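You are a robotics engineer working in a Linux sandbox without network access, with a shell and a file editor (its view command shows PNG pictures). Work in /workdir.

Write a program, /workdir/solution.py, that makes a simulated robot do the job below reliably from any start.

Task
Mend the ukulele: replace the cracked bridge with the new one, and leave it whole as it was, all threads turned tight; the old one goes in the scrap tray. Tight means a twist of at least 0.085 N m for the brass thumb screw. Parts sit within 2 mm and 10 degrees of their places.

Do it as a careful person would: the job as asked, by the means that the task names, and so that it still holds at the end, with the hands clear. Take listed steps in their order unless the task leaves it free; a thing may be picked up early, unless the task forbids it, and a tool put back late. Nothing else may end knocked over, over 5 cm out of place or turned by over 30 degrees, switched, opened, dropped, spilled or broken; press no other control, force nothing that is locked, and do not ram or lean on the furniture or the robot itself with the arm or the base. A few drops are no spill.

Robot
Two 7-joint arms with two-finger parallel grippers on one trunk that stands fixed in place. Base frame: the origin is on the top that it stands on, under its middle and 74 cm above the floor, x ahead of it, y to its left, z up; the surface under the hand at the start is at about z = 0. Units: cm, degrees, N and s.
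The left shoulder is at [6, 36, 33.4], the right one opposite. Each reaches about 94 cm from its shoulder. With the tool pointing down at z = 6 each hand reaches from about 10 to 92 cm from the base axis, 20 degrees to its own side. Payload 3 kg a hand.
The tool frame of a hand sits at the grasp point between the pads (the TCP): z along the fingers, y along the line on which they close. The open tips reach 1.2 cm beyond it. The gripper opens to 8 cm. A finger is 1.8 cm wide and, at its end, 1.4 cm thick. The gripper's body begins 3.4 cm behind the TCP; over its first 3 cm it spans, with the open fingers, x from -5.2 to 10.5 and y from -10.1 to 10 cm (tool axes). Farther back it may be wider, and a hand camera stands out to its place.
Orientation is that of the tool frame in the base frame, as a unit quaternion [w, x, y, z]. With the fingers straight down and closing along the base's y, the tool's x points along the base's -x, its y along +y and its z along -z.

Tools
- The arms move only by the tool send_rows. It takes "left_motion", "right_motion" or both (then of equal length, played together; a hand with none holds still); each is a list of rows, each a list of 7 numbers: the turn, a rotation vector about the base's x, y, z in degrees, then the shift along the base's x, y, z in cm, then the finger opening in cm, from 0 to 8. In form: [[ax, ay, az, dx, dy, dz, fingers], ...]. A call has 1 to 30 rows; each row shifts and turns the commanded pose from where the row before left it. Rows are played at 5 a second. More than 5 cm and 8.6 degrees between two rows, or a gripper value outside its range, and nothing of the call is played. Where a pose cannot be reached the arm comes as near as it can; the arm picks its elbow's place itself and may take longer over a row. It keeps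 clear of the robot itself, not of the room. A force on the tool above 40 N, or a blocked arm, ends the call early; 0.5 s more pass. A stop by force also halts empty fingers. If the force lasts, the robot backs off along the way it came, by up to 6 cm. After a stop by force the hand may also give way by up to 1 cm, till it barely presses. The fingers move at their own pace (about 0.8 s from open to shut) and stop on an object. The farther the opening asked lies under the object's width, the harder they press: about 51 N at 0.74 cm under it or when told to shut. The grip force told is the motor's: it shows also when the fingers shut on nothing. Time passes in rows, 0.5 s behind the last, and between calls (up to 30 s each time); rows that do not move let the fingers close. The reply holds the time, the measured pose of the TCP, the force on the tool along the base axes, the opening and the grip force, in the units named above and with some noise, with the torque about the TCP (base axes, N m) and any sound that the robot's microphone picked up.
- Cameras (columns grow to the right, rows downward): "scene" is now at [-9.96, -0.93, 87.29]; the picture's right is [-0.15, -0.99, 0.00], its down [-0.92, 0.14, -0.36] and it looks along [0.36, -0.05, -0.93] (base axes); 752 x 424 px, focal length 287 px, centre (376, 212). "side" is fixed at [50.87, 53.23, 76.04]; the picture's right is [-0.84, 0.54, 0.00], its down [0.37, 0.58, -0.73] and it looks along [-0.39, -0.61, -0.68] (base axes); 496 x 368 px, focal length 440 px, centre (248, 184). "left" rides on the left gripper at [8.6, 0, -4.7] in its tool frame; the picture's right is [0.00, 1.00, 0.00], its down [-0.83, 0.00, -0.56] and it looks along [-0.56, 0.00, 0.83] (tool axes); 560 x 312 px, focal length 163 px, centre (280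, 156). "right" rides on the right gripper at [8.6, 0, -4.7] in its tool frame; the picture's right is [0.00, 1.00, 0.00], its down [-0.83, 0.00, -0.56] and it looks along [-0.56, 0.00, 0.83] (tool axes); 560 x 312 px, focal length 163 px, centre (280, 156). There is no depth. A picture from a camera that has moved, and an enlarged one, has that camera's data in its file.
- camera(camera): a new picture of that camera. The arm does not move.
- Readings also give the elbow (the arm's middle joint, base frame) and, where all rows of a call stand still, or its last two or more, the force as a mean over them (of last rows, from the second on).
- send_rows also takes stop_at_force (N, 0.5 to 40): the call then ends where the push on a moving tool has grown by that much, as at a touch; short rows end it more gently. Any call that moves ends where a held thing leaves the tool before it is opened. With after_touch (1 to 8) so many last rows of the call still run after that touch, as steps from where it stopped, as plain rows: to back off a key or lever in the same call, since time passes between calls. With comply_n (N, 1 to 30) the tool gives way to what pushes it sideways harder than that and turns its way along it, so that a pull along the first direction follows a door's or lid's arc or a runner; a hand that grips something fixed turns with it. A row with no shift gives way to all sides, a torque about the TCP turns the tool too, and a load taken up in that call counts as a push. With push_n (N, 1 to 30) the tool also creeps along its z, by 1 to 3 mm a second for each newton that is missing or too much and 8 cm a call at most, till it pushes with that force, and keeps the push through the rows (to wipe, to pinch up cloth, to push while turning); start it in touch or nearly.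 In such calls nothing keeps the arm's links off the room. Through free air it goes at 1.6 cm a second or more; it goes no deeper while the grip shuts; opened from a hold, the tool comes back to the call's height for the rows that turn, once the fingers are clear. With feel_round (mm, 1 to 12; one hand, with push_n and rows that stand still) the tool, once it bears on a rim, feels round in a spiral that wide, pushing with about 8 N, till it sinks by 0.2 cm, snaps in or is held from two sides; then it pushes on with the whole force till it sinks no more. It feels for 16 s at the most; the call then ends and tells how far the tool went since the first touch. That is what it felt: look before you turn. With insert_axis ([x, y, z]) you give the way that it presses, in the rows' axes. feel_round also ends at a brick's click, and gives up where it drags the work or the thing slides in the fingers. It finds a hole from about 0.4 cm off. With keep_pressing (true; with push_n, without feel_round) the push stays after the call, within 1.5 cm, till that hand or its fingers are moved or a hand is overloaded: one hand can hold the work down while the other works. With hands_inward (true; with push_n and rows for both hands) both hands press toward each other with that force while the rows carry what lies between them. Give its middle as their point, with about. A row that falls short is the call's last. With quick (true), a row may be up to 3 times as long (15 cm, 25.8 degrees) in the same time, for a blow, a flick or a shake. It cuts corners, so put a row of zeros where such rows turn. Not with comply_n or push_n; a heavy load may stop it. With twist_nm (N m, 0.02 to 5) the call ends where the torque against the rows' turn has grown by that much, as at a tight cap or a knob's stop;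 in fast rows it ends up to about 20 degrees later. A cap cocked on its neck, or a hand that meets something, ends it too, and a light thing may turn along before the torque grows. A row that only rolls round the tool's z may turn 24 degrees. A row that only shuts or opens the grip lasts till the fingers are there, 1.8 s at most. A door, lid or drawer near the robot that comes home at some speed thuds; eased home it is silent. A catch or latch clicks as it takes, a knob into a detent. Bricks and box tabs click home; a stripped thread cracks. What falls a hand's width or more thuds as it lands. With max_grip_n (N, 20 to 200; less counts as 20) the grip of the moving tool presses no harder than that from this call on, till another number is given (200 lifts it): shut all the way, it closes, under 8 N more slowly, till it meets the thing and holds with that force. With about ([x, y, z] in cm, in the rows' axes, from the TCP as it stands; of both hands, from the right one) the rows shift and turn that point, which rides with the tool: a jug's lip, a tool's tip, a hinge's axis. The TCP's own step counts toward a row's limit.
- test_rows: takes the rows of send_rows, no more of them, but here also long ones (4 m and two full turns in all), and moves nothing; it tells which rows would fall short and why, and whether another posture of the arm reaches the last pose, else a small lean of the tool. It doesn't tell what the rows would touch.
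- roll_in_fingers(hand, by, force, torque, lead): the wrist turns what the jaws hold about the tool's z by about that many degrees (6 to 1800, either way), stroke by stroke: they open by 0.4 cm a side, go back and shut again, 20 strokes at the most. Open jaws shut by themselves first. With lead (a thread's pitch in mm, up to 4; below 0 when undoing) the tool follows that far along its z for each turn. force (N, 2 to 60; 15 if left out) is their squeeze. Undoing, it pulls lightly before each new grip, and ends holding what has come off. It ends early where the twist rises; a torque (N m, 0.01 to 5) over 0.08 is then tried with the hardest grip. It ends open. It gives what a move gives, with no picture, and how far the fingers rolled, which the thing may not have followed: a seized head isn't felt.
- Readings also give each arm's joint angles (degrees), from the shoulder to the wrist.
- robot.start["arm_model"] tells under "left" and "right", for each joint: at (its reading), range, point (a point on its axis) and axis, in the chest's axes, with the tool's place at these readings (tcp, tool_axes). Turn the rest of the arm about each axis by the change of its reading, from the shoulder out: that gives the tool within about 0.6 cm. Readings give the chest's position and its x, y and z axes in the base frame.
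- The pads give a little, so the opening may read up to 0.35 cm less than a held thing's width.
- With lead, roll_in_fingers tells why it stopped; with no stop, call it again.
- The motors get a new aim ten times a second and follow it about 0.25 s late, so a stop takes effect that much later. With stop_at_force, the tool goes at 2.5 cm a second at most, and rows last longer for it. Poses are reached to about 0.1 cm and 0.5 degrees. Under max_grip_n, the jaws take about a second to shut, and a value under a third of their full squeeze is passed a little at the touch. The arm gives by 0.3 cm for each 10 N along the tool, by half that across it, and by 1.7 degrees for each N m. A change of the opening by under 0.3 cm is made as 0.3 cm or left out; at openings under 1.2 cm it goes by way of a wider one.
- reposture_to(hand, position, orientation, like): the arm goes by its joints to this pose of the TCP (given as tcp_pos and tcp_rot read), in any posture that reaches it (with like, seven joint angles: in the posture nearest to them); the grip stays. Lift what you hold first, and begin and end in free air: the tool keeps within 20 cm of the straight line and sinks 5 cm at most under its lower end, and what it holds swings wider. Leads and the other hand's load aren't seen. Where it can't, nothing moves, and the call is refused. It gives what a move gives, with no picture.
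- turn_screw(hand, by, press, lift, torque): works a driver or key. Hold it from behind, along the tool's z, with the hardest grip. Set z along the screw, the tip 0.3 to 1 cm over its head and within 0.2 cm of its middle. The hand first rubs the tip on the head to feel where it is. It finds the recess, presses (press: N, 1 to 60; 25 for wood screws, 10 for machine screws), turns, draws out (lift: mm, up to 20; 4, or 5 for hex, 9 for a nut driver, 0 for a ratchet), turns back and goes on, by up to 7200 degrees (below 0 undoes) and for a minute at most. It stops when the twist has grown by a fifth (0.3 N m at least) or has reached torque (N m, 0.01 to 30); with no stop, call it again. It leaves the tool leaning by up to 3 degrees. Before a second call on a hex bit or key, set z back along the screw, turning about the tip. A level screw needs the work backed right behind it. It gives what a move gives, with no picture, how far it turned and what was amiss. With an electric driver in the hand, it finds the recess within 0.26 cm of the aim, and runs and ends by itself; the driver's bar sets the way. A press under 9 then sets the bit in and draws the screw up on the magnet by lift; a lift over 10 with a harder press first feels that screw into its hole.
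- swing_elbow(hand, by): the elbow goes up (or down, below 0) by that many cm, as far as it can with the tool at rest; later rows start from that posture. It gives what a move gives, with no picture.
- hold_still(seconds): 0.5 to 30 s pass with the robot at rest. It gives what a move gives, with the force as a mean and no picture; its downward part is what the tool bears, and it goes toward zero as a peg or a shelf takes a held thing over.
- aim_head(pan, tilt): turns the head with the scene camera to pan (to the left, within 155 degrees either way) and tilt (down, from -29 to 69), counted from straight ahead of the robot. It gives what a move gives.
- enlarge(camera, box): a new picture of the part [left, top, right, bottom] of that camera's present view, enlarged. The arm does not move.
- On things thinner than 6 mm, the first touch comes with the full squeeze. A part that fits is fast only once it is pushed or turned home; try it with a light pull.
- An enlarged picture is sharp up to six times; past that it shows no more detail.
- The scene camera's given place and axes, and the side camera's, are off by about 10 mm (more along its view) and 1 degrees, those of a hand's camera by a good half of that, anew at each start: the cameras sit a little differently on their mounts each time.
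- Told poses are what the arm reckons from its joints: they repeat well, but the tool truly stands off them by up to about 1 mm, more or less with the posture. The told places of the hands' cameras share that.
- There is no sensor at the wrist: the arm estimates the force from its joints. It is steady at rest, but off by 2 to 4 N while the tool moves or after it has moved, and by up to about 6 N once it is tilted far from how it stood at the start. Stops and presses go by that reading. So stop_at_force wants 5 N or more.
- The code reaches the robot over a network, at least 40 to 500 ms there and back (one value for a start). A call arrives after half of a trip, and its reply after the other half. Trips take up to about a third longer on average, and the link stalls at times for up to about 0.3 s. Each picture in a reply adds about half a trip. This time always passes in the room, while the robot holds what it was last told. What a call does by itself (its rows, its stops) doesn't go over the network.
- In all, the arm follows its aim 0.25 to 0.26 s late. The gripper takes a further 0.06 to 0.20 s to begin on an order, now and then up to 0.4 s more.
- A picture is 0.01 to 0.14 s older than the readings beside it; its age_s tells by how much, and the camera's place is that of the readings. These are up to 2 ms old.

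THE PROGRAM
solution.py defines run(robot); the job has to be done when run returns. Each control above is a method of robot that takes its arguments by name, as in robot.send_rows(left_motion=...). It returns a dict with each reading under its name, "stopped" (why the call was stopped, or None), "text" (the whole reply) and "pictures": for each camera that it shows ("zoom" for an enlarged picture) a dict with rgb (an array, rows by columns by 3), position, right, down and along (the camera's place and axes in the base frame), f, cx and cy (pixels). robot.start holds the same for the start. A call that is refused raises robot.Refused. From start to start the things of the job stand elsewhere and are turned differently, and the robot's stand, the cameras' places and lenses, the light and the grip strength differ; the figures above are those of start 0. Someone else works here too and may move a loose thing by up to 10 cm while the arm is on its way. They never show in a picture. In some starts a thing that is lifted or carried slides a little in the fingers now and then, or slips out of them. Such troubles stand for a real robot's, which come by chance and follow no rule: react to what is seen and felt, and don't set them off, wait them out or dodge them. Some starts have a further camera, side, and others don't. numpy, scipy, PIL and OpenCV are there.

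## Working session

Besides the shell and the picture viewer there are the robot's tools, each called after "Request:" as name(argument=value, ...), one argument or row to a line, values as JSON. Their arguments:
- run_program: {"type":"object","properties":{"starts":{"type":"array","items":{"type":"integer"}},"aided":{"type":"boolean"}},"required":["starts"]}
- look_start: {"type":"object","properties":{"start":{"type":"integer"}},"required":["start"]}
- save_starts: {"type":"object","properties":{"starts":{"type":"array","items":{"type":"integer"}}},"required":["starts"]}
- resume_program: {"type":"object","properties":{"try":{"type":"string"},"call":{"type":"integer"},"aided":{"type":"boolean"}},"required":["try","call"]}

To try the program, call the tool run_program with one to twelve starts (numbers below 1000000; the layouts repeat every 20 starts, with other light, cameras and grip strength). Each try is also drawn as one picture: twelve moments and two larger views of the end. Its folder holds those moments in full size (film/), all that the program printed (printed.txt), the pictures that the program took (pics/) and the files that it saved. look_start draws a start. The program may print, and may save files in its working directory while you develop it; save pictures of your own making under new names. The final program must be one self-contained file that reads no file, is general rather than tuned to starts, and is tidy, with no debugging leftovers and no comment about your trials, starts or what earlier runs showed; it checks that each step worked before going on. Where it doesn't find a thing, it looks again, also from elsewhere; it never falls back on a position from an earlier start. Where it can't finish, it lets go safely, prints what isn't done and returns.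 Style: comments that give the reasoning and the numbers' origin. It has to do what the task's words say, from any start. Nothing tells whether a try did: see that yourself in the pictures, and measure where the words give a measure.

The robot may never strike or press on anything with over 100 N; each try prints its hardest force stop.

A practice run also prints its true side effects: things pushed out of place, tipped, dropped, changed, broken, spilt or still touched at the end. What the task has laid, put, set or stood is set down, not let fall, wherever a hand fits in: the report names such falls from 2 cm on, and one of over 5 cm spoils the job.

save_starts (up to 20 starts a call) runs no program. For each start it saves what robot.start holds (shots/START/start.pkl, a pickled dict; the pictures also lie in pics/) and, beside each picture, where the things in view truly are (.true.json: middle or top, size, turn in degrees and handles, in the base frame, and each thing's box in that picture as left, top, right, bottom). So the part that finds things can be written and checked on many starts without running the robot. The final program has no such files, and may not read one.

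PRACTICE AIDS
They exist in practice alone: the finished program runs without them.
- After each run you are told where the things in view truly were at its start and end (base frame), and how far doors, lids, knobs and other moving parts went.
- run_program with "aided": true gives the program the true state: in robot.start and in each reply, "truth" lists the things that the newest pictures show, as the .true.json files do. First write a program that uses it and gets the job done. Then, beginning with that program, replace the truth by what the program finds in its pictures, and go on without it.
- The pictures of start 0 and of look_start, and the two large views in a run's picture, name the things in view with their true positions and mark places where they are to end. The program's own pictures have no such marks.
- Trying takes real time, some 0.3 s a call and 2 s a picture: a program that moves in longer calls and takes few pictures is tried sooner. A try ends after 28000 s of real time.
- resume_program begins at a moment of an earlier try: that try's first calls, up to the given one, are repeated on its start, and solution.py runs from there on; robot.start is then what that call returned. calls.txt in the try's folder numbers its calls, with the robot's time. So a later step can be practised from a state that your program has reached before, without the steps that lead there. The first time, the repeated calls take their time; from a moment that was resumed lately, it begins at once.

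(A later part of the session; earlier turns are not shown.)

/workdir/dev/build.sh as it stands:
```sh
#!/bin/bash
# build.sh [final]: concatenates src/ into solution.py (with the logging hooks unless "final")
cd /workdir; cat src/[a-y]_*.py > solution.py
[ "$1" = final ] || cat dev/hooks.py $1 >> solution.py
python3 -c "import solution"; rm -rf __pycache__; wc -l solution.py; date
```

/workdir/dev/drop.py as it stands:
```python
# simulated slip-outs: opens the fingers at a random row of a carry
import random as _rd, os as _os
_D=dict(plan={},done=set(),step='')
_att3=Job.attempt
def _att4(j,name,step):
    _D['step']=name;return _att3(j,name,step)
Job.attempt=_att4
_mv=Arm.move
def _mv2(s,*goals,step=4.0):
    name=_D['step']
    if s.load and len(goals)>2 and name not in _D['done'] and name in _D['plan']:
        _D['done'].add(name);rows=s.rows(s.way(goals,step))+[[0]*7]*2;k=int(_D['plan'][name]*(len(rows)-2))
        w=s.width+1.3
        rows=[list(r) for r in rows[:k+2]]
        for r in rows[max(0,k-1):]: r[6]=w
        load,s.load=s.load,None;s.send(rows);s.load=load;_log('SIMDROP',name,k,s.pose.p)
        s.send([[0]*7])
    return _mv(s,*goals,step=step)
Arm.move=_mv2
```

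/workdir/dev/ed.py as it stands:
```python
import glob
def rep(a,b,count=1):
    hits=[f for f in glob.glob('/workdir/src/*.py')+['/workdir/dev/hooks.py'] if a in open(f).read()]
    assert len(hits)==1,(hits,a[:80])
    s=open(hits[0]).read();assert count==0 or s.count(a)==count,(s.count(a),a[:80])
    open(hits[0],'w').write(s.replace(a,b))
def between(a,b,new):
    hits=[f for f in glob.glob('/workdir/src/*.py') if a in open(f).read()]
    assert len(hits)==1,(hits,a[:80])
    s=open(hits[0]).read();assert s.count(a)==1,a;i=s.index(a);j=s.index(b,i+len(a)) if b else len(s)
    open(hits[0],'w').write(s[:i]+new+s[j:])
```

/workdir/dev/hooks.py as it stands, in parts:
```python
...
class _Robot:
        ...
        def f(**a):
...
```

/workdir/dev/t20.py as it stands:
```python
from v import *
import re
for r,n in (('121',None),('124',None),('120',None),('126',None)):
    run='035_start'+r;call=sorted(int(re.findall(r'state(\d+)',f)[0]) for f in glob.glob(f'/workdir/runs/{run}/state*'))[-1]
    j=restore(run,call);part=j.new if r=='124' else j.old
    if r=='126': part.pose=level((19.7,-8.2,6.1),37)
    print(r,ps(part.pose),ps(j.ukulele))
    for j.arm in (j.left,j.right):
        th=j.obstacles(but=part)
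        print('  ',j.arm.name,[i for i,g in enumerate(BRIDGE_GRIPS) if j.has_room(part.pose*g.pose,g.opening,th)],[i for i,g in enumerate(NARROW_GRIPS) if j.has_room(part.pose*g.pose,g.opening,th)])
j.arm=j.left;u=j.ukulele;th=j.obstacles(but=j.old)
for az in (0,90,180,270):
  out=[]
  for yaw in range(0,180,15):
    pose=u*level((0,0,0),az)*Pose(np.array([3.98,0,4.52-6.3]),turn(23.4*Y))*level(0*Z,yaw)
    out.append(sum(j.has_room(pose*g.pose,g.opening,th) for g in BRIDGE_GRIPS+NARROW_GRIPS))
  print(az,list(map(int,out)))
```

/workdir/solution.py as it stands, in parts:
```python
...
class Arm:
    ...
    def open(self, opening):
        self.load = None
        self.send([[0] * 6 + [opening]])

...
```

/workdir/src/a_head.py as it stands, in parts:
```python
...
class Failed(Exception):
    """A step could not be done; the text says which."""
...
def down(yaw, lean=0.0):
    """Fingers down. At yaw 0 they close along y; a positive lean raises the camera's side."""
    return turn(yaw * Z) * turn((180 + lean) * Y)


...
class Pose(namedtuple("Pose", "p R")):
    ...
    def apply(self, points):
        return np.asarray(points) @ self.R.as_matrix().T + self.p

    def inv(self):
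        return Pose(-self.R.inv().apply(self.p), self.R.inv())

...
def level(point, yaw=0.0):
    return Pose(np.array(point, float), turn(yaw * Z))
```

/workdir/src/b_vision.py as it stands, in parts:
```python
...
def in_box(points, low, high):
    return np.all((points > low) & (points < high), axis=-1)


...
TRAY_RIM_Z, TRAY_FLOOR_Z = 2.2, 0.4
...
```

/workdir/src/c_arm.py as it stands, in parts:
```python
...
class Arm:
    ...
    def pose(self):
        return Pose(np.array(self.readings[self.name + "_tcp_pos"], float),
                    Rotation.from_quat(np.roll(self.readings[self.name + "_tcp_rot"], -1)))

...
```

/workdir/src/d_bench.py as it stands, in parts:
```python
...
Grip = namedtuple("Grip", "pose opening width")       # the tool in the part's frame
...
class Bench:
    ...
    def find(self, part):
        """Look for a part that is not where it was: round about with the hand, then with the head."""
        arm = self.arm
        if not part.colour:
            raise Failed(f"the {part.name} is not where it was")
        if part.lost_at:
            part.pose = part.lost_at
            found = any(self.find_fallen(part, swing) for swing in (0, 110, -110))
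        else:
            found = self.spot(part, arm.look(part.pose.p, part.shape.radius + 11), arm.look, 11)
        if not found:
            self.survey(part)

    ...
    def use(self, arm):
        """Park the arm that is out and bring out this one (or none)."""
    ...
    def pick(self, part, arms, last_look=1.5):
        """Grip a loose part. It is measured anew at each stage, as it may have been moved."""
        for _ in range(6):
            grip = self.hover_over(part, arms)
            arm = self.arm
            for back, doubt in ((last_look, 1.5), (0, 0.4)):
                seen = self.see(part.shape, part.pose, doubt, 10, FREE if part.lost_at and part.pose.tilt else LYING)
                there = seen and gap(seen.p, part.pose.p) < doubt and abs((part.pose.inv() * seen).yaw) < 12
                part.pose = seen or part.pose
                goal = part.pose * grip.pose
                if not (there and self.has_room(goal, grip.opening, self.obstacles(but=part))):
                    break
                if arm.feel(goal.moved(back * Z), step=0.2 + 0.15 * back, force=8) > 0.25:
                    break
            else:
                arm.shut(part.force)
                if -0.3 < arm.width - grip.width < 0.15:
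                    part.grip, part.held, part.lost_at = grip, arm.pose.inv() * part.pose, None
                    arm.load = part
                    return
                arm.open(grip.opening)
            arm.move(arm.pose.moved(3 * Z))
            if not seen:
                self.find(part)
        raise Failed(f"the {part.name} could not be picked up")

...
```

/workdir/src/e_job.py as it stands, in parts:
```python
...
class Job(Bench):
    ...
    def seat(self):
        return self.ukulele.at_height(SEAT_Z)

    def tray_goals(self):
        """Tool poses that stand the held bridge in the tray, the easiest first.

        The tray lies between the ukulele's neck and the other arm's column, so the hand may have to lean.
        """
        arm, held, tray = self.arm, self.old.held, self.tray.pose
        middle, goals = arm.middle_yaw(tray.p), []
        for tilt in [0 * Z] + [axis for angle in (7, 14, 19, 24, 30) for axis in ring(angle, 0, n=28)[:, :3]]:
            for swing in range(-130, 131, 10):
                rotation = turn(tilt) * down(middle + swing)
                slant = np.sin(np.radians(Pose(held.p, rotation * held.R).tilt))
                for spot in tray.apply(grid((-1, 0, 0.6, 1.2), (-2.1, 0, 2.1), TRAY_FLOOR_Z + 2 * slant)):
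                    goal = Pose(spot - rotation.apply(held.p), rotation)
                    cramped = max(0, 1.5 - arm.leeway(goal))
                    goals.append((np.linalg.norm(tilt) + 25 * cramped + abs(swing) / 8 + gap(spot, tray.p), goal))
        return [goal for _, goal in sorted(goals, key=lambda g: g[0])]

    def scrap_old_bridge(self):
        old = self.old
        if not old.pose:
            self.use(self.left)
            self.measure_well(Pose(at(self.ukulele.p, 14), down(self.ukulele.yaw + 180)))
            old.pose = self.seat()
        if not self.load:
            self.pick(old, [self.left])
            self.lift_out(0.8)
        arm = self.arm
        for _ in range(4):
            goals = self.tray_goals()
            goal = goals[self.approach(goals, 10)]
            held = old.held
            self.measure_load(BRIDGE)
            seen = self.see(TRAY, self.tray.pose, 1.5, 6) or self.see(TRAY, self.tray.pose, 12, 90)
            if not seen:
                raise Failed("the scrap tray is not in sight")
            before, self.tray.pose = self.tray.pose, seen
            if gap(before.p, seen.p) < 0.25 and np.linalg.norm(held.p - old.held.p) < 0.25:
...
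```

```bash
cd /workdir/dev && cat > e1.py <<'EOF'
from ed import *
between('''NARROW_GRIPS = [''','''

# Colour tests.''','''NARROW_GRIPS = [Grip(Pose(np.array([end, 0, 1.6]), down(yaw + half, lean)) * level((x, 0, -0.45)), width + 0.6, width)
                for x in (0, 0.7, -0.7) for end, yaw, width in ((0, 0, 0.5), (0, 90, 3.6), (1.3, 0, 0.5), (-1.3, 0, 0.5))
                for lean in (0, 15, -15, 30, -30) for half in (0, 180)]
''')
EOF
python3 e1.py; python3 t20.py | cut -c1-150
```

```text
121 [32.755 -6.005  4.517] yaw 2.2 tilt 23.4 [31.994 -2.054  6.3  ] yaw 0.4 tilt 0.0
   left [] []
   right [] []
124 [33.04   3.203  5.675] yaw 160.2 tilt 44.1 [31.894 -2.012  6.3  ] yaw 0.5 tilt 0.0
   left [] [10, 14, 50, 52, 54, 58, 90, 94, 98]
   right [] [52, 57, 93, 97]
120 [21.761 -5.801  0.   ] yaw 5.4 tilt 0.0 [21.945 -1.901  6.3  ] yaw 0.4 tilt 0.0
   left [] []
   right [] []
126 [19.7 -8.2  6.1] yaw 37.0 tilt 0.0 [21.86  -1.889  6.3  ] yaw 0.4 tilt 0.0
   left [1, 2, 3, 5, 6, 7, 9, 10, 11] [1, 3, 5, 7, 9, 10, 11, 12, 13, 14, 15, 16, 17, 18, 19, 21, 23, 25, 27, 29, 31, 33, 35, 37, 39, 41, 43, 45, 47, 
   right [0, 1, 2, 4, 5, 6, 8, 9, 10] [0, 1, 2, 3, 4, 5, 6, 7, 8, 9, 10, 12, 14, 16, 18, 20, 21, 22, 23, 24, 25, 26, 27, 28, 29, 30, 31, 32, 33, 34, 3
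0 [41, 32, 26, 10, 3, 0, 4, 0, 6, 16, 26, 32]
90 [25, 38, 31, 20, 6, 0, 3, 0, 6, 10, 16, 19]
180 [50, 39, 28, 10, 3, 0, 6, 0, 6, 20, 32, 39]
270 [18, 23, 21, 10, 4, 0, 2, 0, 4, 5, 12, 14]
```

```bash
cd /workdir/dev && cat > e1.py <<'EOF'
from ed import *
rep('''                for x in (0, 0.7, -0.7) for end, yaw, width in ((0, 0, 0.5), (0, 90, 3.6), (1.3, 0, 0.5), (-1.3, 0, 0.5))
                for lean in (0, 15, -15, 30, -30) for half in (0, 180)]''','''                for end, yaw, width in [(x, 0, 0.5) for x in (0, 1.3, -1.3)] + [(0, a, 3.6) for a in (90, 78, 102)]
                for x in (0, 0.8, -0.8) for lean in (0, 15, -15, 30, -30) for half in (0, 180)]''')
rep('''        if part.lost_at:
            part.pose = part.lost_at
''','''        if part.lost_at or part.pose.p[2] > part.foot + 0.2:
            part.pose = part.lost_at = part.lost_at or part.pose
''')
rep('''            old.pose = self.seat()
        if not self.load:
''','''            old.pose = self.seat()
        if not self.load and (old.lost_at or self.in_tray(old.pose)):
            self.find(old)
            if self.in_tray(old.pose):
                return
        if not self.load:
''')
rep('''        if not seen:
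            raise Failed("the cracked bridge does not stand''','''        if not (seen and self.in_tray(seen)):
            raise Failed("the cracked bridge does not stand''')
rep('''    def tray_goals(self):''','''    def in_tray(self, pose):
        return in_box(self.tray.pose.inv().apply(pose.p), (-3.5, -4.5, -1), (3.5, 4.5, TRAY_RIM_Z - 0.5))

    def tray_goals(self):''')
rep('''        arm = self.arm
        if not part.colour:
            raise Failed(f"the {part.name} is not where it was")
''','''        if not part.colour:
            raise Failed(f"the {part.name} is not where it was")
        arm = self.arm or self.left
        self.use(arm)
''')
EOF
python3 e1.py; python3 t20.py | cut -c1-150; cd ..; cat > dev/x_partdrop.py <<'EOF'
def _steps(j,f=Job.steps):
    out=f(j)[:12];_rd.seed(_os.urandom(8))
    for (n,_),fr in zip(out[8:12],([.2,.3,1],[.15,.2,.25,1,1],[.85,.92,.96,1],[.75,.85,.92,1])):
        if _rd.random()<.8: _D['plan'][n]=_rd.choice(fr)
    return out
Job.steps=_steps
EOF
dev/build.sh "dev/drop.py dev/x_partdrop.py"
```

```text
121 [32.755 -6.005  4.517] yaw 2.2 tilt 23.4 [31.994 -2.054  6.3  ] yaw 0.4 tilt 0.0
   left [] [163]
   right [] []
124 [33.04   3.203  5.675] yaw 160.2 tilt 44.1 [31.894 -2.012  6.3  ] yaw 0.5 tilt 0.0
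   left [] [90, 94, 100, 102, 104, 108, 110, 114, 118, 124, 128, 130, 144, 148, 150, 154, 160, 162, 164, 168, 170, 174, 178]
   right [] [102, 107, 113, 117, 124, 127, 128, 130, 137, 144, 148, 167, 173, 177]
120 [21.761 -5.801  0.   ] yaw 5.4 tilt 0.0 [21.945 -1.901  6.3  ] yaw 0.4 tilt 0.0
   left [] []
   right [] []
126 [19.7 -8.2  6.1] yaw 37.0 tilt 0.0 [21.86  -1.889  6.3  ] yaw 0.4 tilt 0.0
   left [1, 2, 3, 5, 6, 7, 9, 10, 11] [1, 3, 5, 7, 9, 11, 13, 15, 17, 19, 21, 23, 25, 27, 29, 31, 33, 35, 37, 39, 41, 43, 45, 47, 49, 51, 53, 55, 57, 
   right [0, 1, 2, 4, 5, 6, 8, 9, 10] [0, 1, 2, 3, 4, 5, 6, 7, 8, 9, 10, 11, 12, 13, 14, 15, 16, 17, 18, 19, 20, 21, 22, 23, 24, 25, 26, 27, 28, 29, 3
0 [41, 32, 26, 11, 4, 4, 6, 4, 8, 18, 26, 32]
90 [26, 38, 31, 22, 8, 3, 4, 3, 8, 11, 16, 19]
180 [52, 39, 28, 11, 4, 6, 8, 6, 8, 22, 32, 39]
270 [18, 23, 21, 13, 6, 2, 3, 2, 6, 7, 12, 14]
1634 solution.py
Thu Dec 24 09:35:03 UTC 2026
```

Request:
run_program(
  starts=[120,121,124,126,129,132,113,114],
  aided=true,
)

```text
start 120: the program ran to its end; ended at 916 s after 380 calls; force stops 0; side effects: none; picture: runs/036_start120/film.png
truly, at the start (base frame, cm): new bridge middle [32.1, 17.3, 0.8], turned -45.0 degrees; cover plate middle [22.0, -2.0, 6.6], turned -90.0 degrees; brass thumb screw middle [22.0, 5.3, 6.2], turned -90.0 degrees; brass thumb screw middle [22.0, -9.3, 6.2], turned -90.0 degrees; cracked bridge middle [22.0, -2.0, 5.8], turned -90.0 degrees; scrap tray top [14.0, -25.5, 0.4], turned 90.0 degrees; resonator leaflet middle [50.5, -17.6, 13.3], turned -95.0 degrees; polish bottle middle [27.5, -53.5, 4.1], turned -90.0 degrees; resonator ukulele middle [22.0, -17.7, 3.9], turned -90.0 degrees
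truly, at the end (base frame, cm): new bridge middle [22.0, -1.9, 5.8], turned 90.0 degrees; cover plate middle [22.1, -1.9, 6.6], turned -90.0 degrees; brass thumb screw middle [15.9, 18.6, 1.6], turned 78.0 degrees; brass thumb screw middle [16.0, 14.6, 1.6], turned -163.0 degrees; cracked bridge middle [13.1, -23.5, 1.2], turned -9.0 degrees; scrap tray top [14.0, -25.5, 0.4], turned 90.0 degrees
Could not take off the cover plate: the cover plate has slipped out of the fingers
Could not put the cracked bridge in the scrap tray: the cracked bridge has slipped out of the fingers
Could not seat the new bridge: the new bridge has slipped out of the fingers
Could not put the cover plate on: the cover plate has slipped out of the fingers

start 121: the program ran to its end; ended at 806 s after 384 calls; force stops 0; side effects: none; picture: runs/036_start121/film.png
truly, at the start (base frame, cm): new bridge middle [42.0, 22.9, 0.8], turned -127.0 degrees; cover plate middle [32.0, -2.0, 6.6], turned -90.0 degrees; brass thumb screw middle [32.0, 5.3, 6.2], turned -90.0 degrees; brass thumb screw middle [32.0, -9.3, 6.2], turned -90.0 degrees; cracked bridge middle [32.0, -2.0, 5.8], turned -90.0 degrees; scrap tray top [24.0, -25.5, 0.4], turned 90.0 degrees; resonator leaflet middle [60.8, -18.1, 13.3], turned -88.0 degrees; polish bottle middle [37.5, -53.5, 4.1], turned -90.0 degrees; black screw coil middle [42.5, 39.0, 0.6], turned -90.0 degrees; scrap tray middle [24.0, -25.5, 1.1], turned -90.0 degrees; resonator ukulele middle [32.0, -17.7, 3.9], turned -90.0 degrees; oil vial middle [31.0, -54.5, 3.0], turned -90.0 degrees; pickup leaflet middle [62.9, 50.0, 13.3], turned -90.0 degrees; duster middle [53.9, -64.3, 2.5], its own corners [[55.1,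 -54.6, 0.1], [50.9, -63.3, 0.1], [53.8, -70.9, 0.1], [52.7, -60.4, 4.2]], 16% lying open; open nickel cover middle [43.0, 50.0, 0.9], turned -90.0 degrees; blue wax tin middle [32.5, -62.0, 1.5], turned -90.0 degrees
truly, at the end (base frame, cm): new bridge middle [32.1, -2.0, 5.8], turned -90.0 degrees; cover plate middle [32.1, -2.0, 6.6], turned -90.0 degrees; brass thumb screw middle [25.9, 18.6, 1.6], turned 110.0 degrees; brass thumb screw middle [26.0, 14.6, 1.6], turned 106.0 degrees; cracked bridge middle [23.0, -25.4, 1.2], turned -59.0 degrees; scrap tray top [24.0, -25.5, 0.4], turned 90.0 degrees
Could not take off the cover plate: the cover plate has slipped out of the fingers
Could not put the cracked bridge in the scrap tray: the cracked bridge has slipped out of the fingers
Could not seat the new bridge: the new bridge has slipped out of the fingers
Could not put the cover plate on: the cover plate has slipped out of the fingers

start 124: the program ran to its end; ended at 695 s after 314 calls; force stops 0; side effects: none; picture: runs/036_start124/film.png
truly, at the start (base frame, cm): new bridge middle [33.8, 16.3, 0.8], turned -15.0 degrees; cover plate middle [32.0, -2.0, 6.6], turned -90.0 degrees; brass thumb screw middle [32.0, 5.3, 6.2], turned -90.0 degrees; brass thumb screw middle [32.0, -9.3, 6.2], turned -90.0 degrees; cracked bridge middle [32.0, -2.0, 5.8], turned -90.0 degrees; scrap tray top [24.0, -25.5, 0.4], turned 90.0 degrees; resonator leaflet middle [53.8, -2.1, 13.3], turned -88.0 degrees; resonator ukulele middle [32.0, -17.7, 3.9], turned -90.0 degrees; scrap tray middle [24.0, -25.5, 1.1], turned -90.0 degrees; polish bottle middle [37.5, -53.5, 4.1], turned -90.0 degrees; black screw coil middle [42.5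, 39.0, 0.6], turned -90.0 degrees; oil vial middle [31.0, -54.5, 3.0], turned -90.0 degrees; pickup leaflet middle [62.9, 50.0, 13.3], turned -90.0 degrees
truly, at the end (base frame, cm): new bridge middle [32.1, -1.9, 5.8], turned 91.0 degrees; cover plate middle [32.1, -2.0, 6.6], turned -90.0 degrees; brass thumb screw middle [26.0, 18.6, 1.6], turned 102.0 degrees; brass thumb screw middle [26.0, 14.5, 1.6], turned 103.0 degrees; cracked bridge middle [23.1, -25.4, 1.2], turned -59.0 degrees; scrap tray top [24.0, -25.5, 0.4], turned 90.0 degrees
Could not put the cracked bridge in the scrap tray: the cracked bridge has slipped out of the fingers
Could not put the cover plate on: the cover plate has slipped out of the fingers

start 126: the program ran to its end; ended at 662 s after 299 calls; force stops 0; side effects: none; picture: runs/036_start126/film.png
truly, at the start (base frame, cm): new bridge middle [24.1, 21.8, 0.8], turned 51.0 degrees; cover plate middle [22.0, -2.0, 6.6], turned -90.0 degrees; brass thumb screw middle [22.0, 5.3, 6.2], turned -90.0 degrees; brass thumb screw middle [22.0, -9.3, 6.2], turned -90.0 degrees; scrap tray top [14.0, -25.5, 0.4], turned 90.0 degrees; resonator leaflet middle [47.6, -20.6, 13.3], turned -104.0 degrees; pickup leaflet middle [52.9, 50.0, 13.3], turned -90.0 degrees; resonator ukulele middle [22.0, -17.7, 3.9], turned -90.0 degrees
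truly, at the end (base frame, cm): new bridge middle [21.9, -2.0, 5.8], turned 91.0 degrees; cover plate middle [21.9, -2.1, 6.6], turned -90.0 degrees; brass thumb screw middle [16.0, 18.6, 1.6], turned 136.0 degrees; brass thumb screw middle [16.0, 14.5, 1.6], turned 101.0 degrees; cracked bridge middle [13.3, -23.8, 1.2], turned -15.0 degrees; scrap tray top [14.0, -25.5, 0.4], turned 90.0 degrees
Could not take off the cover plate: the cover plate has slipped out of the fingers
Could not put the cracked bridge in the scrap tray: the cracked bridge has slipped out of the fingers
Could not put the cover plate on: the cover plate has slipped out of the fingers

start 129: the program ran to its end; ended at 695 s after 321 calls; force stops 0; side effects: none; picture: runs/036_start129/film.png
truly, at the start (base frame, cm): new bridge middle [29.3, 23.1, 0.8], turned -155.0 degrees; cover plate middle [27.0, -2.0, 6.6], turned -90.0 degrees; brass thumb screw middle [27.0, 5.3, 6.2], turned -90.0 degrees; brass thumb screw middle [27.0, -9.3, 6.2], turned -90.0 degrees; cracked bridge middle [27.0, -2.0, 5.8], turned -90.0 degrees; scrap tray top [19.0, -25.5, 0.4], turned 90.0 degrees; resonator leaflet middle [54.8, 0.1, 13.3], turned -83.0 degrees; polish bottle middle [32.5, -53.5, 4.1], turned -90.0 degrees; duster middle [48.9, -64.3, 2.5], its own corners [[50.1, -54.6, 0.1], [45.9, -63.3, 0.1], [48.8, -70.9, 0.1], [47.7, -60.4, 4.2]], 16% lying open; pickup leaflet middle [57.9, 50.0, 13.3], turned -90.0 degrees
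truly, at the end (base frame, cm): new bridge middle [27.0, -2.1, 5.8], turned -90.0 degrees; cover plate middle [27.0, -2.1, 6.6], turned -90.0 degrees; brass thumb screw middle [21.0, 18.6, 1.6], turned 114.0 degrees; brass thumb screw middle [21.0, 14.6, 1.6], turned 118.0 degrees; cracked bridge middle [18.7, -23.4, 1.2], turned -61.0 degrees; scrap tray top [19.0, -25.5, 0.4], turned 90.0 degrees
Could not take off the cover plate: the cover plate has slipped out of the fingers
Could not put the cracked bridge in the scrap tray: the cracked bridge has slipped out of the fingers
Could not seat the new bridge: the new bridge has slipped out of the fingers
Could not put the cover plate on: the cover plate has slipped out of the fingers

start 132: the program ran to its end; ended at 734 s after 326 calls; force stops 0; side effects: none; picture: runs/036_start132/film.png
truly, at the start (base frame, cm): new bridge middle [33.4, 22.4, 0.8], turned -15.0 degrees; cover plate middle [27.0, 3.0, 6.6], turned -90.0 degrees; brass thumb screw middle [27.0, 10.3, 6.2], turned -90.0 degrees; brass thumb screw middle [27.0, -4.3, 6.2], turned -90.0 degrees; cracked bridge middle [27.0, 3.0, 5.8], turned -90.0 degrees; scrap tray top [19.0, -20.5, 0.4], turned 90.0 degrees; resonator leaflet middle [51.2, -3.3, 13.3], turned -89.0 degrees; pickup leaflet middle [57.9, 55.0, 13.3], turned -90.0 degrees; black screw coil middle [37.5, 44.0, 0.6], turned -90.0 degrees; open nickel cover middle [38.0, 55.0, 0.9], turned -90.0 degrees
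truly, at the end (base frame, cm): new bridge middle [27.0, 3.0, 5.8], turned 90.0 degrees; cover plate middle [27.1, 3.1, 6.6], turned -90.0 degrees; brass thumb screw middle [21.0, 23.6, 1.6], turned 119.0 degrees; brass thumb screw middle [21.0, 19.5, 1.6], turned 110.0 degrees; cracked bridge middle [18.0, -20.4, 1.2], turned -72.0 degrees; scrap tray top [19.0, -20.5, 0.4], turned 90.0 degrees
Could not take off the cover plate: the cover plate has slipped out of the fingers
Could not put the cracked bridge in the scrap tray: the cracked bridge has slipped out of the fingers
Could not put the cover plate on: the cover plate has slipped out of the fingers

start 113: the program ran to its end; ended at 692 s after 358 calls; force stops 0; side effects: none; picture: runs/036_start113/film.png
truly, at the start (base frame, cm): new bridge middle [35.4, 21.1, 0.8], turned 86.0 degrees; cover plate middle [27.0, 3.0, 6.6], turned -90.0 degrees; brass thumb screw middle [27.0, 10.3, 6.2], turned -90.0 degrees; brass thumb screw middle [27.0, -4.3, 6.2], turned -90.0 degrees; cracked bridge middle [27.0, 3.0, 5.8], turned -90.0 degrees; scrap tray top [19.0, -20.5, 0.4], turned 90.0 degrees; resonator leaflet middle [52.1, -3.3, 13.3], turned -98.0 degrees; pickup leaflet middle [57.9, 55.0, 13.3], turned -90.0 degrees; black screw coil middle [37.5, 44.0, 0.6], turned -90.0 degrees; resonator ukulele middle [27.0, -12.7, 3.9], turned -90.0 degrees; polish bottle middle [32.5, -48.5, 4.1], turned -90.0 degrees; scrap tray middle [19.0, -20.5, 1.1], turned -90.0 degrees
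truly, at the end (base frame, cm): new bridge middle [27.0, 2.9, 5.8], turned 90.0 degrees; cover plate middle [27.0, 3.0, 6.6], turned -90.0 degrees; brass thumb screw middle [21.0, 23.6, 1.6], turned -161.0 degrees; brass thumb screw middle [21.0, 19.6, 1.6], turned -172.0 degrees; cracked bridge middle [18.0, -18.2, 1.2], turned -52.0 degrees; scrap tray top [19.0, -20.5, 0.4], turned 90.0 degrees
Could not take off the cover plate: the cover plate has slipped out of the fingers
Could not seat the new bridge: the new bridge has slipped out of the fingers
Could not put the cover plate on: the cover plate has slipped out of the fingers

start 114: the program ran to its end; ended at 616 s after 296 calls; force stops 0; side effects: none; picture: runs/036_start114/film.png
truly, at the start (base frame, cm): new bridge middle [23.4, 12.9, 0.8], turned 97.0 degrees; cover plate middle [22.0, -2.0, 6.6], turned -90.0 degrees; brass thumb screw middle [22.0, 5.3, 6.2], turned -90.0 degrees; brass thumb screw middle [22.0, -9.3, 6.2], turned -90.0 degrees; cracked bridge middle [22.0, -2.0, 5.8], turned -90.0 degrees; scrap tray top [14.0, -25.5, 0.4], turned 90.0 degrees; resonator leaflet middle [46.6, -6.6, 13.3], turned -102.0 degrees; pickup leaflet middle [52.9, 50.0, 13.3], turned -90.0 degrees; black screw coil middle [32.5, 39.0, 0.6], turned -90.0 degrees
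truly, at the end (base frame, cm): new bridge middle [21.9, -2.1, 5.8], turned 92.0 degrees; cover plate middle [21.9, -2.1, 6.6], turned -90.0 degrees; brass thumb screw middle [16.0, 18.6, 1.6], turned 122.0 degrees; brass thumb screw middle [16.1, 14.6, 1.6], turned 113.0 degrees; cracked bridge middle [13.1, -23.6, 1.2], turned 2.0 degrees; scrap tray top [14.0, -25.5, 0.4], turned 90.0 degrees
Could not take off the cover plate: the cover plate has slipped out of the fingers
Could not put the cover plate on: the cover plate has slipped out of the fingers
```

```bash
cd /workdir && dev/build.sh final && wc -l solution.py && awk 'length>120' solution.py | head && python3 -c "import ast;ast.parse(open('solution.py').read())" && sed -n 1,420p solution.py
```

```text
1509 solution.py
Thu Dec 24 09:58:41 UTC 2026
1509 solution.py
"""Mend the resonator ukulele: swap its cracked bridge for the new one.

Order of work: thumb screws out and into their stand, cover plate off, cracked bridge into the
scrap tray, new bridge into the ring on the cone, plate on, screws in and tight.

The head camera finds things to about a centimetre. The hand cameras, calibrated on the plate's
holes, measure each thing again just before it is gripped, while it is held and after it has been
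set down. All of that is one method: a part's known edges are fitted to the edges in a picture.

Units: cm, degrees, N. The parts' sizes were measured in calibrated close-up pictures.
"""
import copy
from collections import namedtuple
from itertools import islice

import cv2
import numpy as np
from scipy.optimize import least_squares
from scipy.spatial.transform import Rotation

X, Y, Z = np.eye(3)


class Failed(Exception):
    """A step could not be done; the text says which."""


# ------------------------------------------------------------------------------------------ poses

def turn(vector):
    return Rotation.from_rotvec(vector, degrees=True)


def down(yaw, lean=0.0):
    """Fingers down. At yaw 0 they close along y; a positive lean raises the camera's side."""
    return turn(yaw * Z) * turn((180 + lean) * Y)


def at(point, z):
    return np.array([point[0], point[1], z], float)


def gap(a, b):
    """Distance seen from above."""
    return float(np.hypot(a[0] - b[0], a[1] - b[1]))


def nearest(angle, wanted, period):
    """The angle plus whole periods that lies nearest to the wanted one."""
    return wanted + (angle - wanted + period / 2) % period - period / 2


class Pose(namedtuple("Pose", "p R")):
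    def __mul__(self, other):
        return Pose(self.apply(other.p), self.R * other.R)

    def apply(self, points):
        return np.asarray(points) @ self.R.as_matrix().T + self.p

    def inv(self):
        return Pose(-self.R.inv().apply(self.p), self.R.inv())

    def moved(self, shift, twist=(0, 0, 0)):
        return Pose(self.p + shift, turn(twist) * self.R)

    def at_height(self, z):
        return Pose(at(self.p, z), self.R)

    @property
    def yaw(self):
        _, _, z, w = self.R.as_quat()
        return nearest(2 * np.degrees(np.arctan2(z, w)), 0, 360)

    @property
    def tilt(self):
        return float(np.degrees(np.arccos(np.clip(self.R.apply(Z)[2], -1, 1))))


def level(point, yaw=0.0):
    return Pose(np.array(point, float), turn(yaw * Z))


# ----------------------------------------------------------------------------------------- shapes
# An edge is an array of rows (point, direction).

def ring(r, z, x=0.0, y=0.0, n=40, arc=(0, 360)):
    a = np.radians(arc[0] + (np.arange(n) + 0.5) / n * (arc[1] - arc[0]))
    return np.c_[x + r * np.cos(a), y + r * np.sin(a), np.full(n, z), -np.sin(a), np.cos(a), 0 * a]


def line(a, b, spacing):
    a, b = np.array(a, float), np.array(b, float)
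    length = np.linalg.norm(b - a)
    n = max(1, round(length / spacing))
    points = a + np.outer((np.arange(n) + 0.5) / n, b - a)
    return np.c_[points, np.tile((b - a) / length, (n, 1))]


def frame(hx, hy, z, spacing, corner=0.0):
    """A level rectangle, without its rounded corners."""
    return np.vstack([line((s * hx, corner - hy, z), (s * hx, hy - corner, z), spacing) for s in (1, -1)]
                     + [line((corner - hx, s * hy, z), (hx - corner, s * hy, z), spacing) for s in (1, -1)])


def grid(xs, ys, zs):
    return np.array(np.meshgrid(xs, ys, zs), float).reshape(3, -1).T


def in_box(points, low, high):
    return np.all((points > low) & (points < high), axis=-1)


class Shape:
    """A part's edges in its own frame, with the drums (r, z0, z1) and boxes that can hide them.

    Fine edges lie under a millimetre apart and count in close-ups only.
    """

    def __init__(self, edges, radius, drums=(), boxes=(), fine=(), silhouette=False, tolerance=0.03):
        self.edges, self.fine, self.tolerance = np.vstack(edges), fine, tolerance
        self.radius, self.drums, self.boxes = radius, drums, boxes
        # Where along a ray to look for matter. A silhouette's edges have none behind them either.
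        self.probes = np.outer((1, -1) if silhouette else 1, np.geomspace(0.08, 8, 24)).ravel()

    def outline(self, view, pose):
        """The edges that the camera would see with the part at this pose."""
        eye = pose.inv().apply(view.eye)
        if eye[2] < 0.1 * np.linalg.norm(eye) and not self.drums:       # edge-on, a flat part matches any line
            return self.edges[:0]
        edges = [self.edges, *(self.fine if view.scale(pose.p) > 30 else ())]
        for r, z0, z1 in self.drums:
            if np.hypot(*eye[:2]) > 0.4 * abs(eye[2]):      # seen from above, a drum has no flanks
                for s in (1, -1):
                    a = np.arctan2(eye[1], eye[0]) + s * np.arccos(min(1, r / np.hypot(*eye[:2])))
                    foot = r * np.array([np.cos(a), np.sin(a)])
                    edges.append(line(at(foot, z0), at(foot, z1), 0.06 + 0.08 * r))
        edges = np.vstack(edges)
        rays = eye - edges[:, :3]
        rays /= np.linalg.norm(rays, axis=1, keepdims=True)
        way = edges[:, None, :3] + rays[:, None] * self.probes[:, None]
        hidden = view.in_fingers(pose.apply(way))
        for r, z0, z1 in self.drums:
            hidden |= (np.hypot(way[..., 0], way[..., 1]) < r) & (way[..., 2] > z0) & (way[..., 2] < z1)
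        for low, high in self.boxes:
            hidden |= in_box(way, low, high)
        return edges[~hidden.any(axis=1)]


class Toppled(Shape):
    """A screw on its side: origin on the ground under the middle of its head, shank along -x."""
    lie = Pose(0.7 * Z - 0.5 * X, turn(90 * Y))

    def outline(self, view, pose):
        edges = super().outline(view, pose * self.lie)
        return np.c_[self.lie.apply(edges[:, :3]), self.lie.apply(edges[:, 3:]) - self.lie.p]


# Heights above the bench.
DECK_Z, PLATE_Z, RING_Z, SEAT_Z, STAND_Z, BOARD_Z = 6.1, 6.3, 5.3, 5.0, 1.6, 0.5
TRAY_RIM_Z, TRAY_FLOOR_Z = 2.2, 0.4
PLATE_DEPTH = 0.8       # from the plate's top face to its foot
EAR = 7.3               # from the plate's middle to either screw
STAND_HOLE = 2.0        # from the stand's middle to either hole
SHANK = 1.1             # a screw's length under its head

# Cover plate: origin in the middle of its top face, ears along y, strap along x.
PLATE_HOLES = [(r * np.sin(a), s * r * np.cos(a)) for s in (1, -1)
               for r, angles in ((5.2, np.arange(-60, 61, 15)), (4.0, np.arange(-45, 46, 22.5)))
               for a in np.radians(angles)]
PLATE_RIM = ([ring(6.8, 0, n=30, arc=(a - 78, a + 78)) for a in (0, 180)]
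             + [ring(1.0, 0, y=s * EAR, n=6, arc=(0, s * 180)) for s in (1, -1)])
PLATE = Shape(PLATE_RIM + [ring(0.3, 0, x, y, n=8) for x, y in PLATE_HOLES], 8.3,
              boxes=[((-3.4, -1.1, 0), (3.4, 1.1, 1.4))])
DISC = Shape([ring(6.8, 0, n=60)], 6.8)      # the plate at any yaw
# The open ukulele: origin where the plate's would be. Well, thread holes and the bridge's ring.
WELL = Shape([ring(5.97, DECK_Z - PLATE_Z), ring(2.4, RING_Z - PLATE_Z), ring(2.06, RING_Z - PLATE_Z)]
             + [ring(0.25, DECK_Z - PLATE_Z, y=s * EAR, n=16) for s in (1, -1)], 7.6)
# One ear with the nearest of the plate's holes: origin in the screw's hole, y outward.
EAR_HOLE = Shape([ring(0.3, 0), ring(1.0, 0, n=20, arc=(0, 180))]
                 + [ring(0.3, 0, x, y - EAR, n=16) for x, y in PLATE_HOLES if y > 5], 2.5)
# Thumb screw: origin under the head. HEAD is what shows of it in a hole.
HEAD_EDGES, HEAD_DRUMS = [ring(0.6, 1.0), ring(0.7, 0.9), ring(0.7, 0)], [(0.7, 0, 0.9), (0.66, 0.9, 1.0)]
HEAD = Shape(HEAD_EDGES, 1.2, HEAD_DRUMS)
SCREW = Shape(HEAD_EDGES + [ring(0.195, -1.025, n=24)], 1.2, HEAD_DRUMS + [(0.195, -1.0, 0)])
TOPPLED = Toppled([SCREW.edges], 1.7, SCREW.drums)
# Bridge: origin under the disc, saddle along x. The saddle's corners are rounded; its top has four grooves.
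GROOVES = (-1.43, -0.48, 0.48, 1.43)
BRIDGE = Shape([ring(2, 0), ring(2, 0.42), frame(1.8, 0.21, 0.42, 0.25), frame(1.81, 0.25, 1.54, 0.2, corner=0.05)]
               + [line((x, y, 0.42), (x, y, 1.54), 0.4) for x in (-1.81, 1.81) for y in (-0.25, 0.25)],
               2.4, drums=[(2, 0, 0.42)], boxes=[((-1.78, -0.21, 0.42), (1.78, 0.21, 1.54))],
               fine=[frame(0.045, 0.26, 1.57, 0.13) + (x, 0, 0, 0, 0, 0) for x in GROOVES])
BRIDGE_DISC = Shape([ring(2, 0.42)], 2)       # the bridge at any yaw; its saddle alone would match the frets
# Screw stand and scrap tray: origin on the bench, long side along y.
STAND = Shape([frame(1.6, 3.5, STAND_Z, 0.4)]
              + [ring(0.29, STAND_Z, y=s * STAND_HOLE, n=12) for s in (1, -1)], 4)
HOLE = Shape([ring(0.29, 0)], 1)
TRAY = Shape([frame(3.83, 4.83, z, 0.4, corner=0.8) for z in (0, TRAY_RIM_Z)], 6.5,
             boxes=[((-3.83, -4.83, 0), (3.83, 4.83, TRAY_RIM_Z))], silhouette=True, tolerance=0.2)
# A leaflet stands like a tent: origin in the middle of its front foot, x toward its back.
LEAFLET = Shape([line((0, -21, 0), (0, 21, 0), 1.2)]
                + [line((0, y, 0), (7.3, y, 20), 1.2) for y in (21, -21)], 25, tolerance=0.6)


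# ----------------------------------------------------------------------------------------- seeing

Match = namedtuple("Match", "pose support points pixels normals")
# How far a fit may move a part in x, y, z and about them.
LYING, LEVEL, FREE = (1, 1, 0, 0, 0, 10), (1, 1, 2, 0, 0, 10), (1, 1, 1, 10, 10, 10)
FAINT = 0.07            # a step of 7 % in brightness counts as half an edge; grain and noise are less


def sample(image, pixels):
    pixels = np.asarray(pixels, np.float32) - 0.5
    return cv2.remap(image, pixels[..., 0], pixels[..., 1], cv2.INTER_LINEAR)


class View:
    """A picture with its camera; error corrects the told camera (shift and turn in its own axes)."""

    def __init__(self, picture, error, tool=None, opening=0.0):
        self.picture, self.tool, self.opening = picture, tool, opening
        told = np.array([picture[k] for k in ("right", "down", "along")], float).T
        self.eye = np.array(picture["position"], float) + told @ error[:3]
        self.axes = told @ turn(error[3:]).as_matrix()
        self.f, self.centre = picture["f"], np.array([picture["cx"], picture["cy"]])
        self.rgb = np.asarray(picture["rgb"])
        self._edges = {}

    def project(self, points):
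        d = (points - self.eye) @ self.axes
        return self.centre + self.f * d[..., :2] / np.maximum(d[..., 2:], 0.5)

    def lift(self, pixels, z):
        """Where the rays through these pixels meet the height z."""
        rays = (np.asarray(pixels) - self.centre) / self.f @ self.axes[:, :2].T + self.axes[:, 2]
        return self.eye + rays * (z - self.eye[2]) / rays[..., 2:]

    def scale(self, point):
        """Pixels per cm at this point."""
        return self.f / max((point - self.eye) @ self.axes[:, 2], 3)

    def shows(self, points, margin=2):
        return in_box(self.project(points), margin, np.array(self.rgb.shape[1::-1]) - margin)

    def redness(self):
        """The same view with only pure red showing; woods are yellowish and drop out."""
        r, g, b = np.moveaxis(self.rgb + 8.0, -1, 0)
        red = np.clip(((r - g) / (r + g) - (g - b) / (g + b) - 0.12) * 800, 0, 160).astype(np.uint8)
        view = copy.copy(self)
        view.rgb, view._edges = np.dstack([red + 60] * 3), {}
        return view

    def brass_spots(self):
        """Pixels that are yellower than all round them, the yellowest first."""
        yellow = np.log(cv2.GaussianBlur(self.rgb + 8.0, (0, 0), 2)) @ (-1, 2, -1)
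        around = np.ones((21, 21))      # about twice a screw's size
        yellow -= cv2.morphologyEx(yellow, cv2.MORPH_OPEN, around)
        peaks = (yellow == cv2.dilate(yellow, around)) & (yellow > 0.15)
        return np.argwhere(peaks)[np.argsort(-yellow[peaks]), ::-1]

    def colour(self, points):
        return np.median(sample(self.rgb, self.project(points)[None])[0], axis=0) + 1.0

    def in_fingers(self, points):
        if self.tool is None:
            return np.zeros(points.shape[:-1], bool)
        x, y, z = np.moveaxis(self.tool.inv().apply(points), -1, 0)
        out = np.abs(y) - self.opening / 2
        return (np.abs(x) < 1) & (z < 1.25) & (out > -0.03) & (out < 1.5 + 0.7 * np.maximum(0, -1 - z))

    def edges(self, blur):
        """Per pixel, from the colours' gradients g: gx^2 - gy^2, 2 gx gy, and the squared contrast
        that these are held against. That grows with the brightness, so shadows weaken no edge.
        """
        if blur not in self._edges:
            image = cv2.GaussianBlur(self.rgb.astype(np.float32), (0, 0), blur)
            gy, gx = (2.5 * blur * g for g in np.gradient(image, axis=(0, 1)))    # reads a step's height
            xx, xy, yy = ((a * b).mean(axis=2) for a, b in ((gx, gx), (gx, gy), (gy, gy)))
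            self._edges[blur] = np.dstack([xx - yy, 2 * xy, xx + yy + (FAINT * (image.mean(axis=2) + 15)) ** 2])
        return self._edges[blur]

    def trace(self, shape, pose):
        """A shape's visible edge points, their pixels and the edge's normals in the picture."""
        edges = shape.outline(self, pose)
        pixels = self.project(pose.apply(edges[:, :3]))
        along = self.project(pose.apply(edges[:, :3] + 0.01 * edges[:, 3:])) - pixels
        along /= np.linalg.norm(along, axis=1, keepdims=True) + 1e-12
        return edges[:, :3], pixels, along[:, ::-1] * (1, -1)

    def across(self, pixels, normals, blur):
        """Squared contrast across the normals less that along the edge, and what it is held against."""
        e = sample(self.edges(blur), pixels)
        nx, ny = normals.T
        return e[..., 0] * (nx * nx - ny * ny) + e[..., 1] * 2 * nx * ny, e[..., 2] + 0.01

    def sweep(self, shape, guess, radius, step, twists, plane=(X, Y)):
        """Try a grid of poses; the best of each patch of the grid, the best of all first."""
        blur = max(1.0, round(step * self.scale(guess.p)) / 2)
        plane = np.array(plane)
        half = min(7, int(np.ceil(radius / step)))
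        patch = np.mgrid[-half:half + 1, -half:half + 1].reshape(2, -1).T * step @ plane
        pitch = (2 * half + 1) * step
        n = int(radius / pitch + 0.5)
        found = []
        for shift in np.mgrid[-n:n + 1, -n:n + 1].reshape(2, -1).T * pitch @ plane:
            if np.linalg.norm(shift) > radius + pitch or not self.shows(guess.p + shift):
                continue
            for twist in twists:
                pose = guess.moved(shift, twist)
                points, _, normals = self.trace(shape, pose)
                if len(points) >= 12:
                    across, total = self.across(self.project(pose.apply(points) + patch[:, None]), normals, blur)
                    score = (across / total).sum(axis=1) / (len(points) + 10)
                    found.append((score.max(), pose.moved(patch[score.argmax()])))
        return [pose for _, pose in sorted(found, key=lambda f: -f[0])]

    def fit(self, shape, guess, freedom, reach):
        """Pull a shape onto the edges within reach of it.

        freedom is how far the pose may be off in x, y, z and about them. The match's support is
        the share of the outline that ends up lying on an edge.
        """
        freedom, change = np.array(freedom, float), np.zeros(6)
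        scale = self.scale(guess.p)
        close = max(1.2, shape.tolerance * scale)
        for width in np.geomspace(max(reach * scale, 2.5 * close), 2 * close, 5):
            pose = guess.moved(*np.split(change * freedom, 2))
            points, pixels, normals = self.trace(shape, pose)
            if len(points) < 12:
                return Match(pose, 0.0, points, pixels, normals)
            steps = np.linspace(-width, width, 41)
            across, total = self.across(pixels + steps[:, None, None] * normals, normals, 1.0)
            best = (across * np.exp(-3 * (steps[:, None] / width) ** 2)).argmax(axis=0)
            each = np.arange(len(points))
            weight = np.clip(across / total, 0, 1)[best, each] * self.shows(pose.apply(points), width + 2)
            for _ in range(8):      # the window favours near edges but must not shift them
                best = np.clip(best, 1, 39)
                best = best + np.argmax([across[best + k, each] for k in (-1, 0, 1)], axis=0) - 1
            offset = steps[best]
            slope = np.stack([((self.project(pose.moved(d[:3], d[3:]).apply(points)) - pixels) * normals).sum(axis=1)
                              for d in np.diag(freedom * 1e-3)], axis=1) * 1e3
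            miss = offset
            for _ in range(4):
                w = weight / (1 + (miss / (0.5 * width)) ** 2) ** 2
                move = np.linalg.solve(slope.T * w @ slope + np.eye(6), slope.T * w @ offset - change)
                miss = offset - slope @ move
            change += move
        good = (np.abs(miss) < close) & (weight > 0.35)
        return Match(guess.moved(*np.split(change * freedom, 2)), good.sum() / (len(good) + 5),
                     points[good], (pixels + offset[:, None] * normals)[good], normals[good])

    def best(self, shape, guess, radius, step, twists, freedom, plane=(X, Y)):
        """The best match near a guess."""
        poses = self.sweep(shape, guess, radius, step, twists, plane)[:4] + [guess]
        return max((self.fit(shape, pose, freedom, 1.5 * step) for pose in poses), key=lambda m: m.support)


def thread_offset(view, ear):
    """How far the thread lies off the middle of an ear's hole; the plate has 2 mm of play.

    Through the ear, the thread shows as a dark disc. This tries which disc explains the darkness best.
    """
    spots = grid(*[np.arange(-0.26, 0.27, 0.02)] * 2, 0)
    spots = spots[np.linalg.norm(spots, axis=1) < 0.26]
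    pixels = view.project(ear + spots)
    darkness = -np.log(sample(view.rgb, pixels[None])[0].mean(axis=1) + 5)
    below, offsets = view.lift(pixels, DECK_Z) - at(ear, DECK_Z), 1.2 * spots
    inside = np.clip(np.minimum(0.25 - np.linalg.norm(below - offsets[:, None], axis=2),
                                0.3 - np.linalg.norm(below, axis=1)), -0.02, 0.02)
    inside -= inside.mean(axis=1, keepdims=True)
    return offsets[np.argmax(inside @ darkness / (np.linalg.norm(inside, axis=1) + 1e-6))]


def yaws(limit, step):
    return [a * Z for a in np.arange(-limit, limit + step / 2, step)]


# ------------------------------------------------------------------------------------------- arms

# Joint angles, the same for either arm. PARKED is high and off to the side, with the shoulder
# edge-on to the head camera; READY has the hand 44 cm over the middle of the bench.
PARKED = (55, -25, -100, 85, -25, 88, 0)
READY = (52, -25, 0, 128, 0, 77, 0)
TOUCH = 6               # the force reading is off by up to 4 N on the move


class Arm:
    def __init__(self, robot, name, readings):
        self.robot, self.name, self.readings = robot, name, readings
        self.side = 1 if name == "left" else -1
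        self.shoulder = np.array([6, 36 * self.side, 33.4])
        self.opening = min(8.0, self.width)
        self.load = None
        self.camera_error = np.zeros(6)
        self.first_pose = self.pose

    @property
    def pose(self):
        return Pose(np.array(self.readings[self.name + "_tcp_pos"], float),
                    Rotation.from_quat(np.roll(self.readings[self.name + "_tcp_rot"], -1)))

    @property
    def width(self):
        return self.readings[self.name + "_grip_width"]

    def call(self, tool, **arguments):
        reply = getattr(self.robot, tool)(**arguments)
        self.readings.update(reply)
        if self.load and (self.width < 0.2 or "left the" in (reply["stopped"] or "")):
            part, self.load = self.load, None
            part.lost_at = self.pose * part.held
            raise Failed(f"the {part.name} has slipped out of the fingers")
        return reply["stopped"]

    def send(self, rows, **options):
        """Play rows; tells why they were stopped, if they were."""
        for first in range(0, len(rows), 30):
            some = np.array(rows[first:first + 30], float).tolist()
            self.opening = some[-1][6]
            stopped = self.call("send_rows", **{self.name + "_motion": some}, **options)
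```

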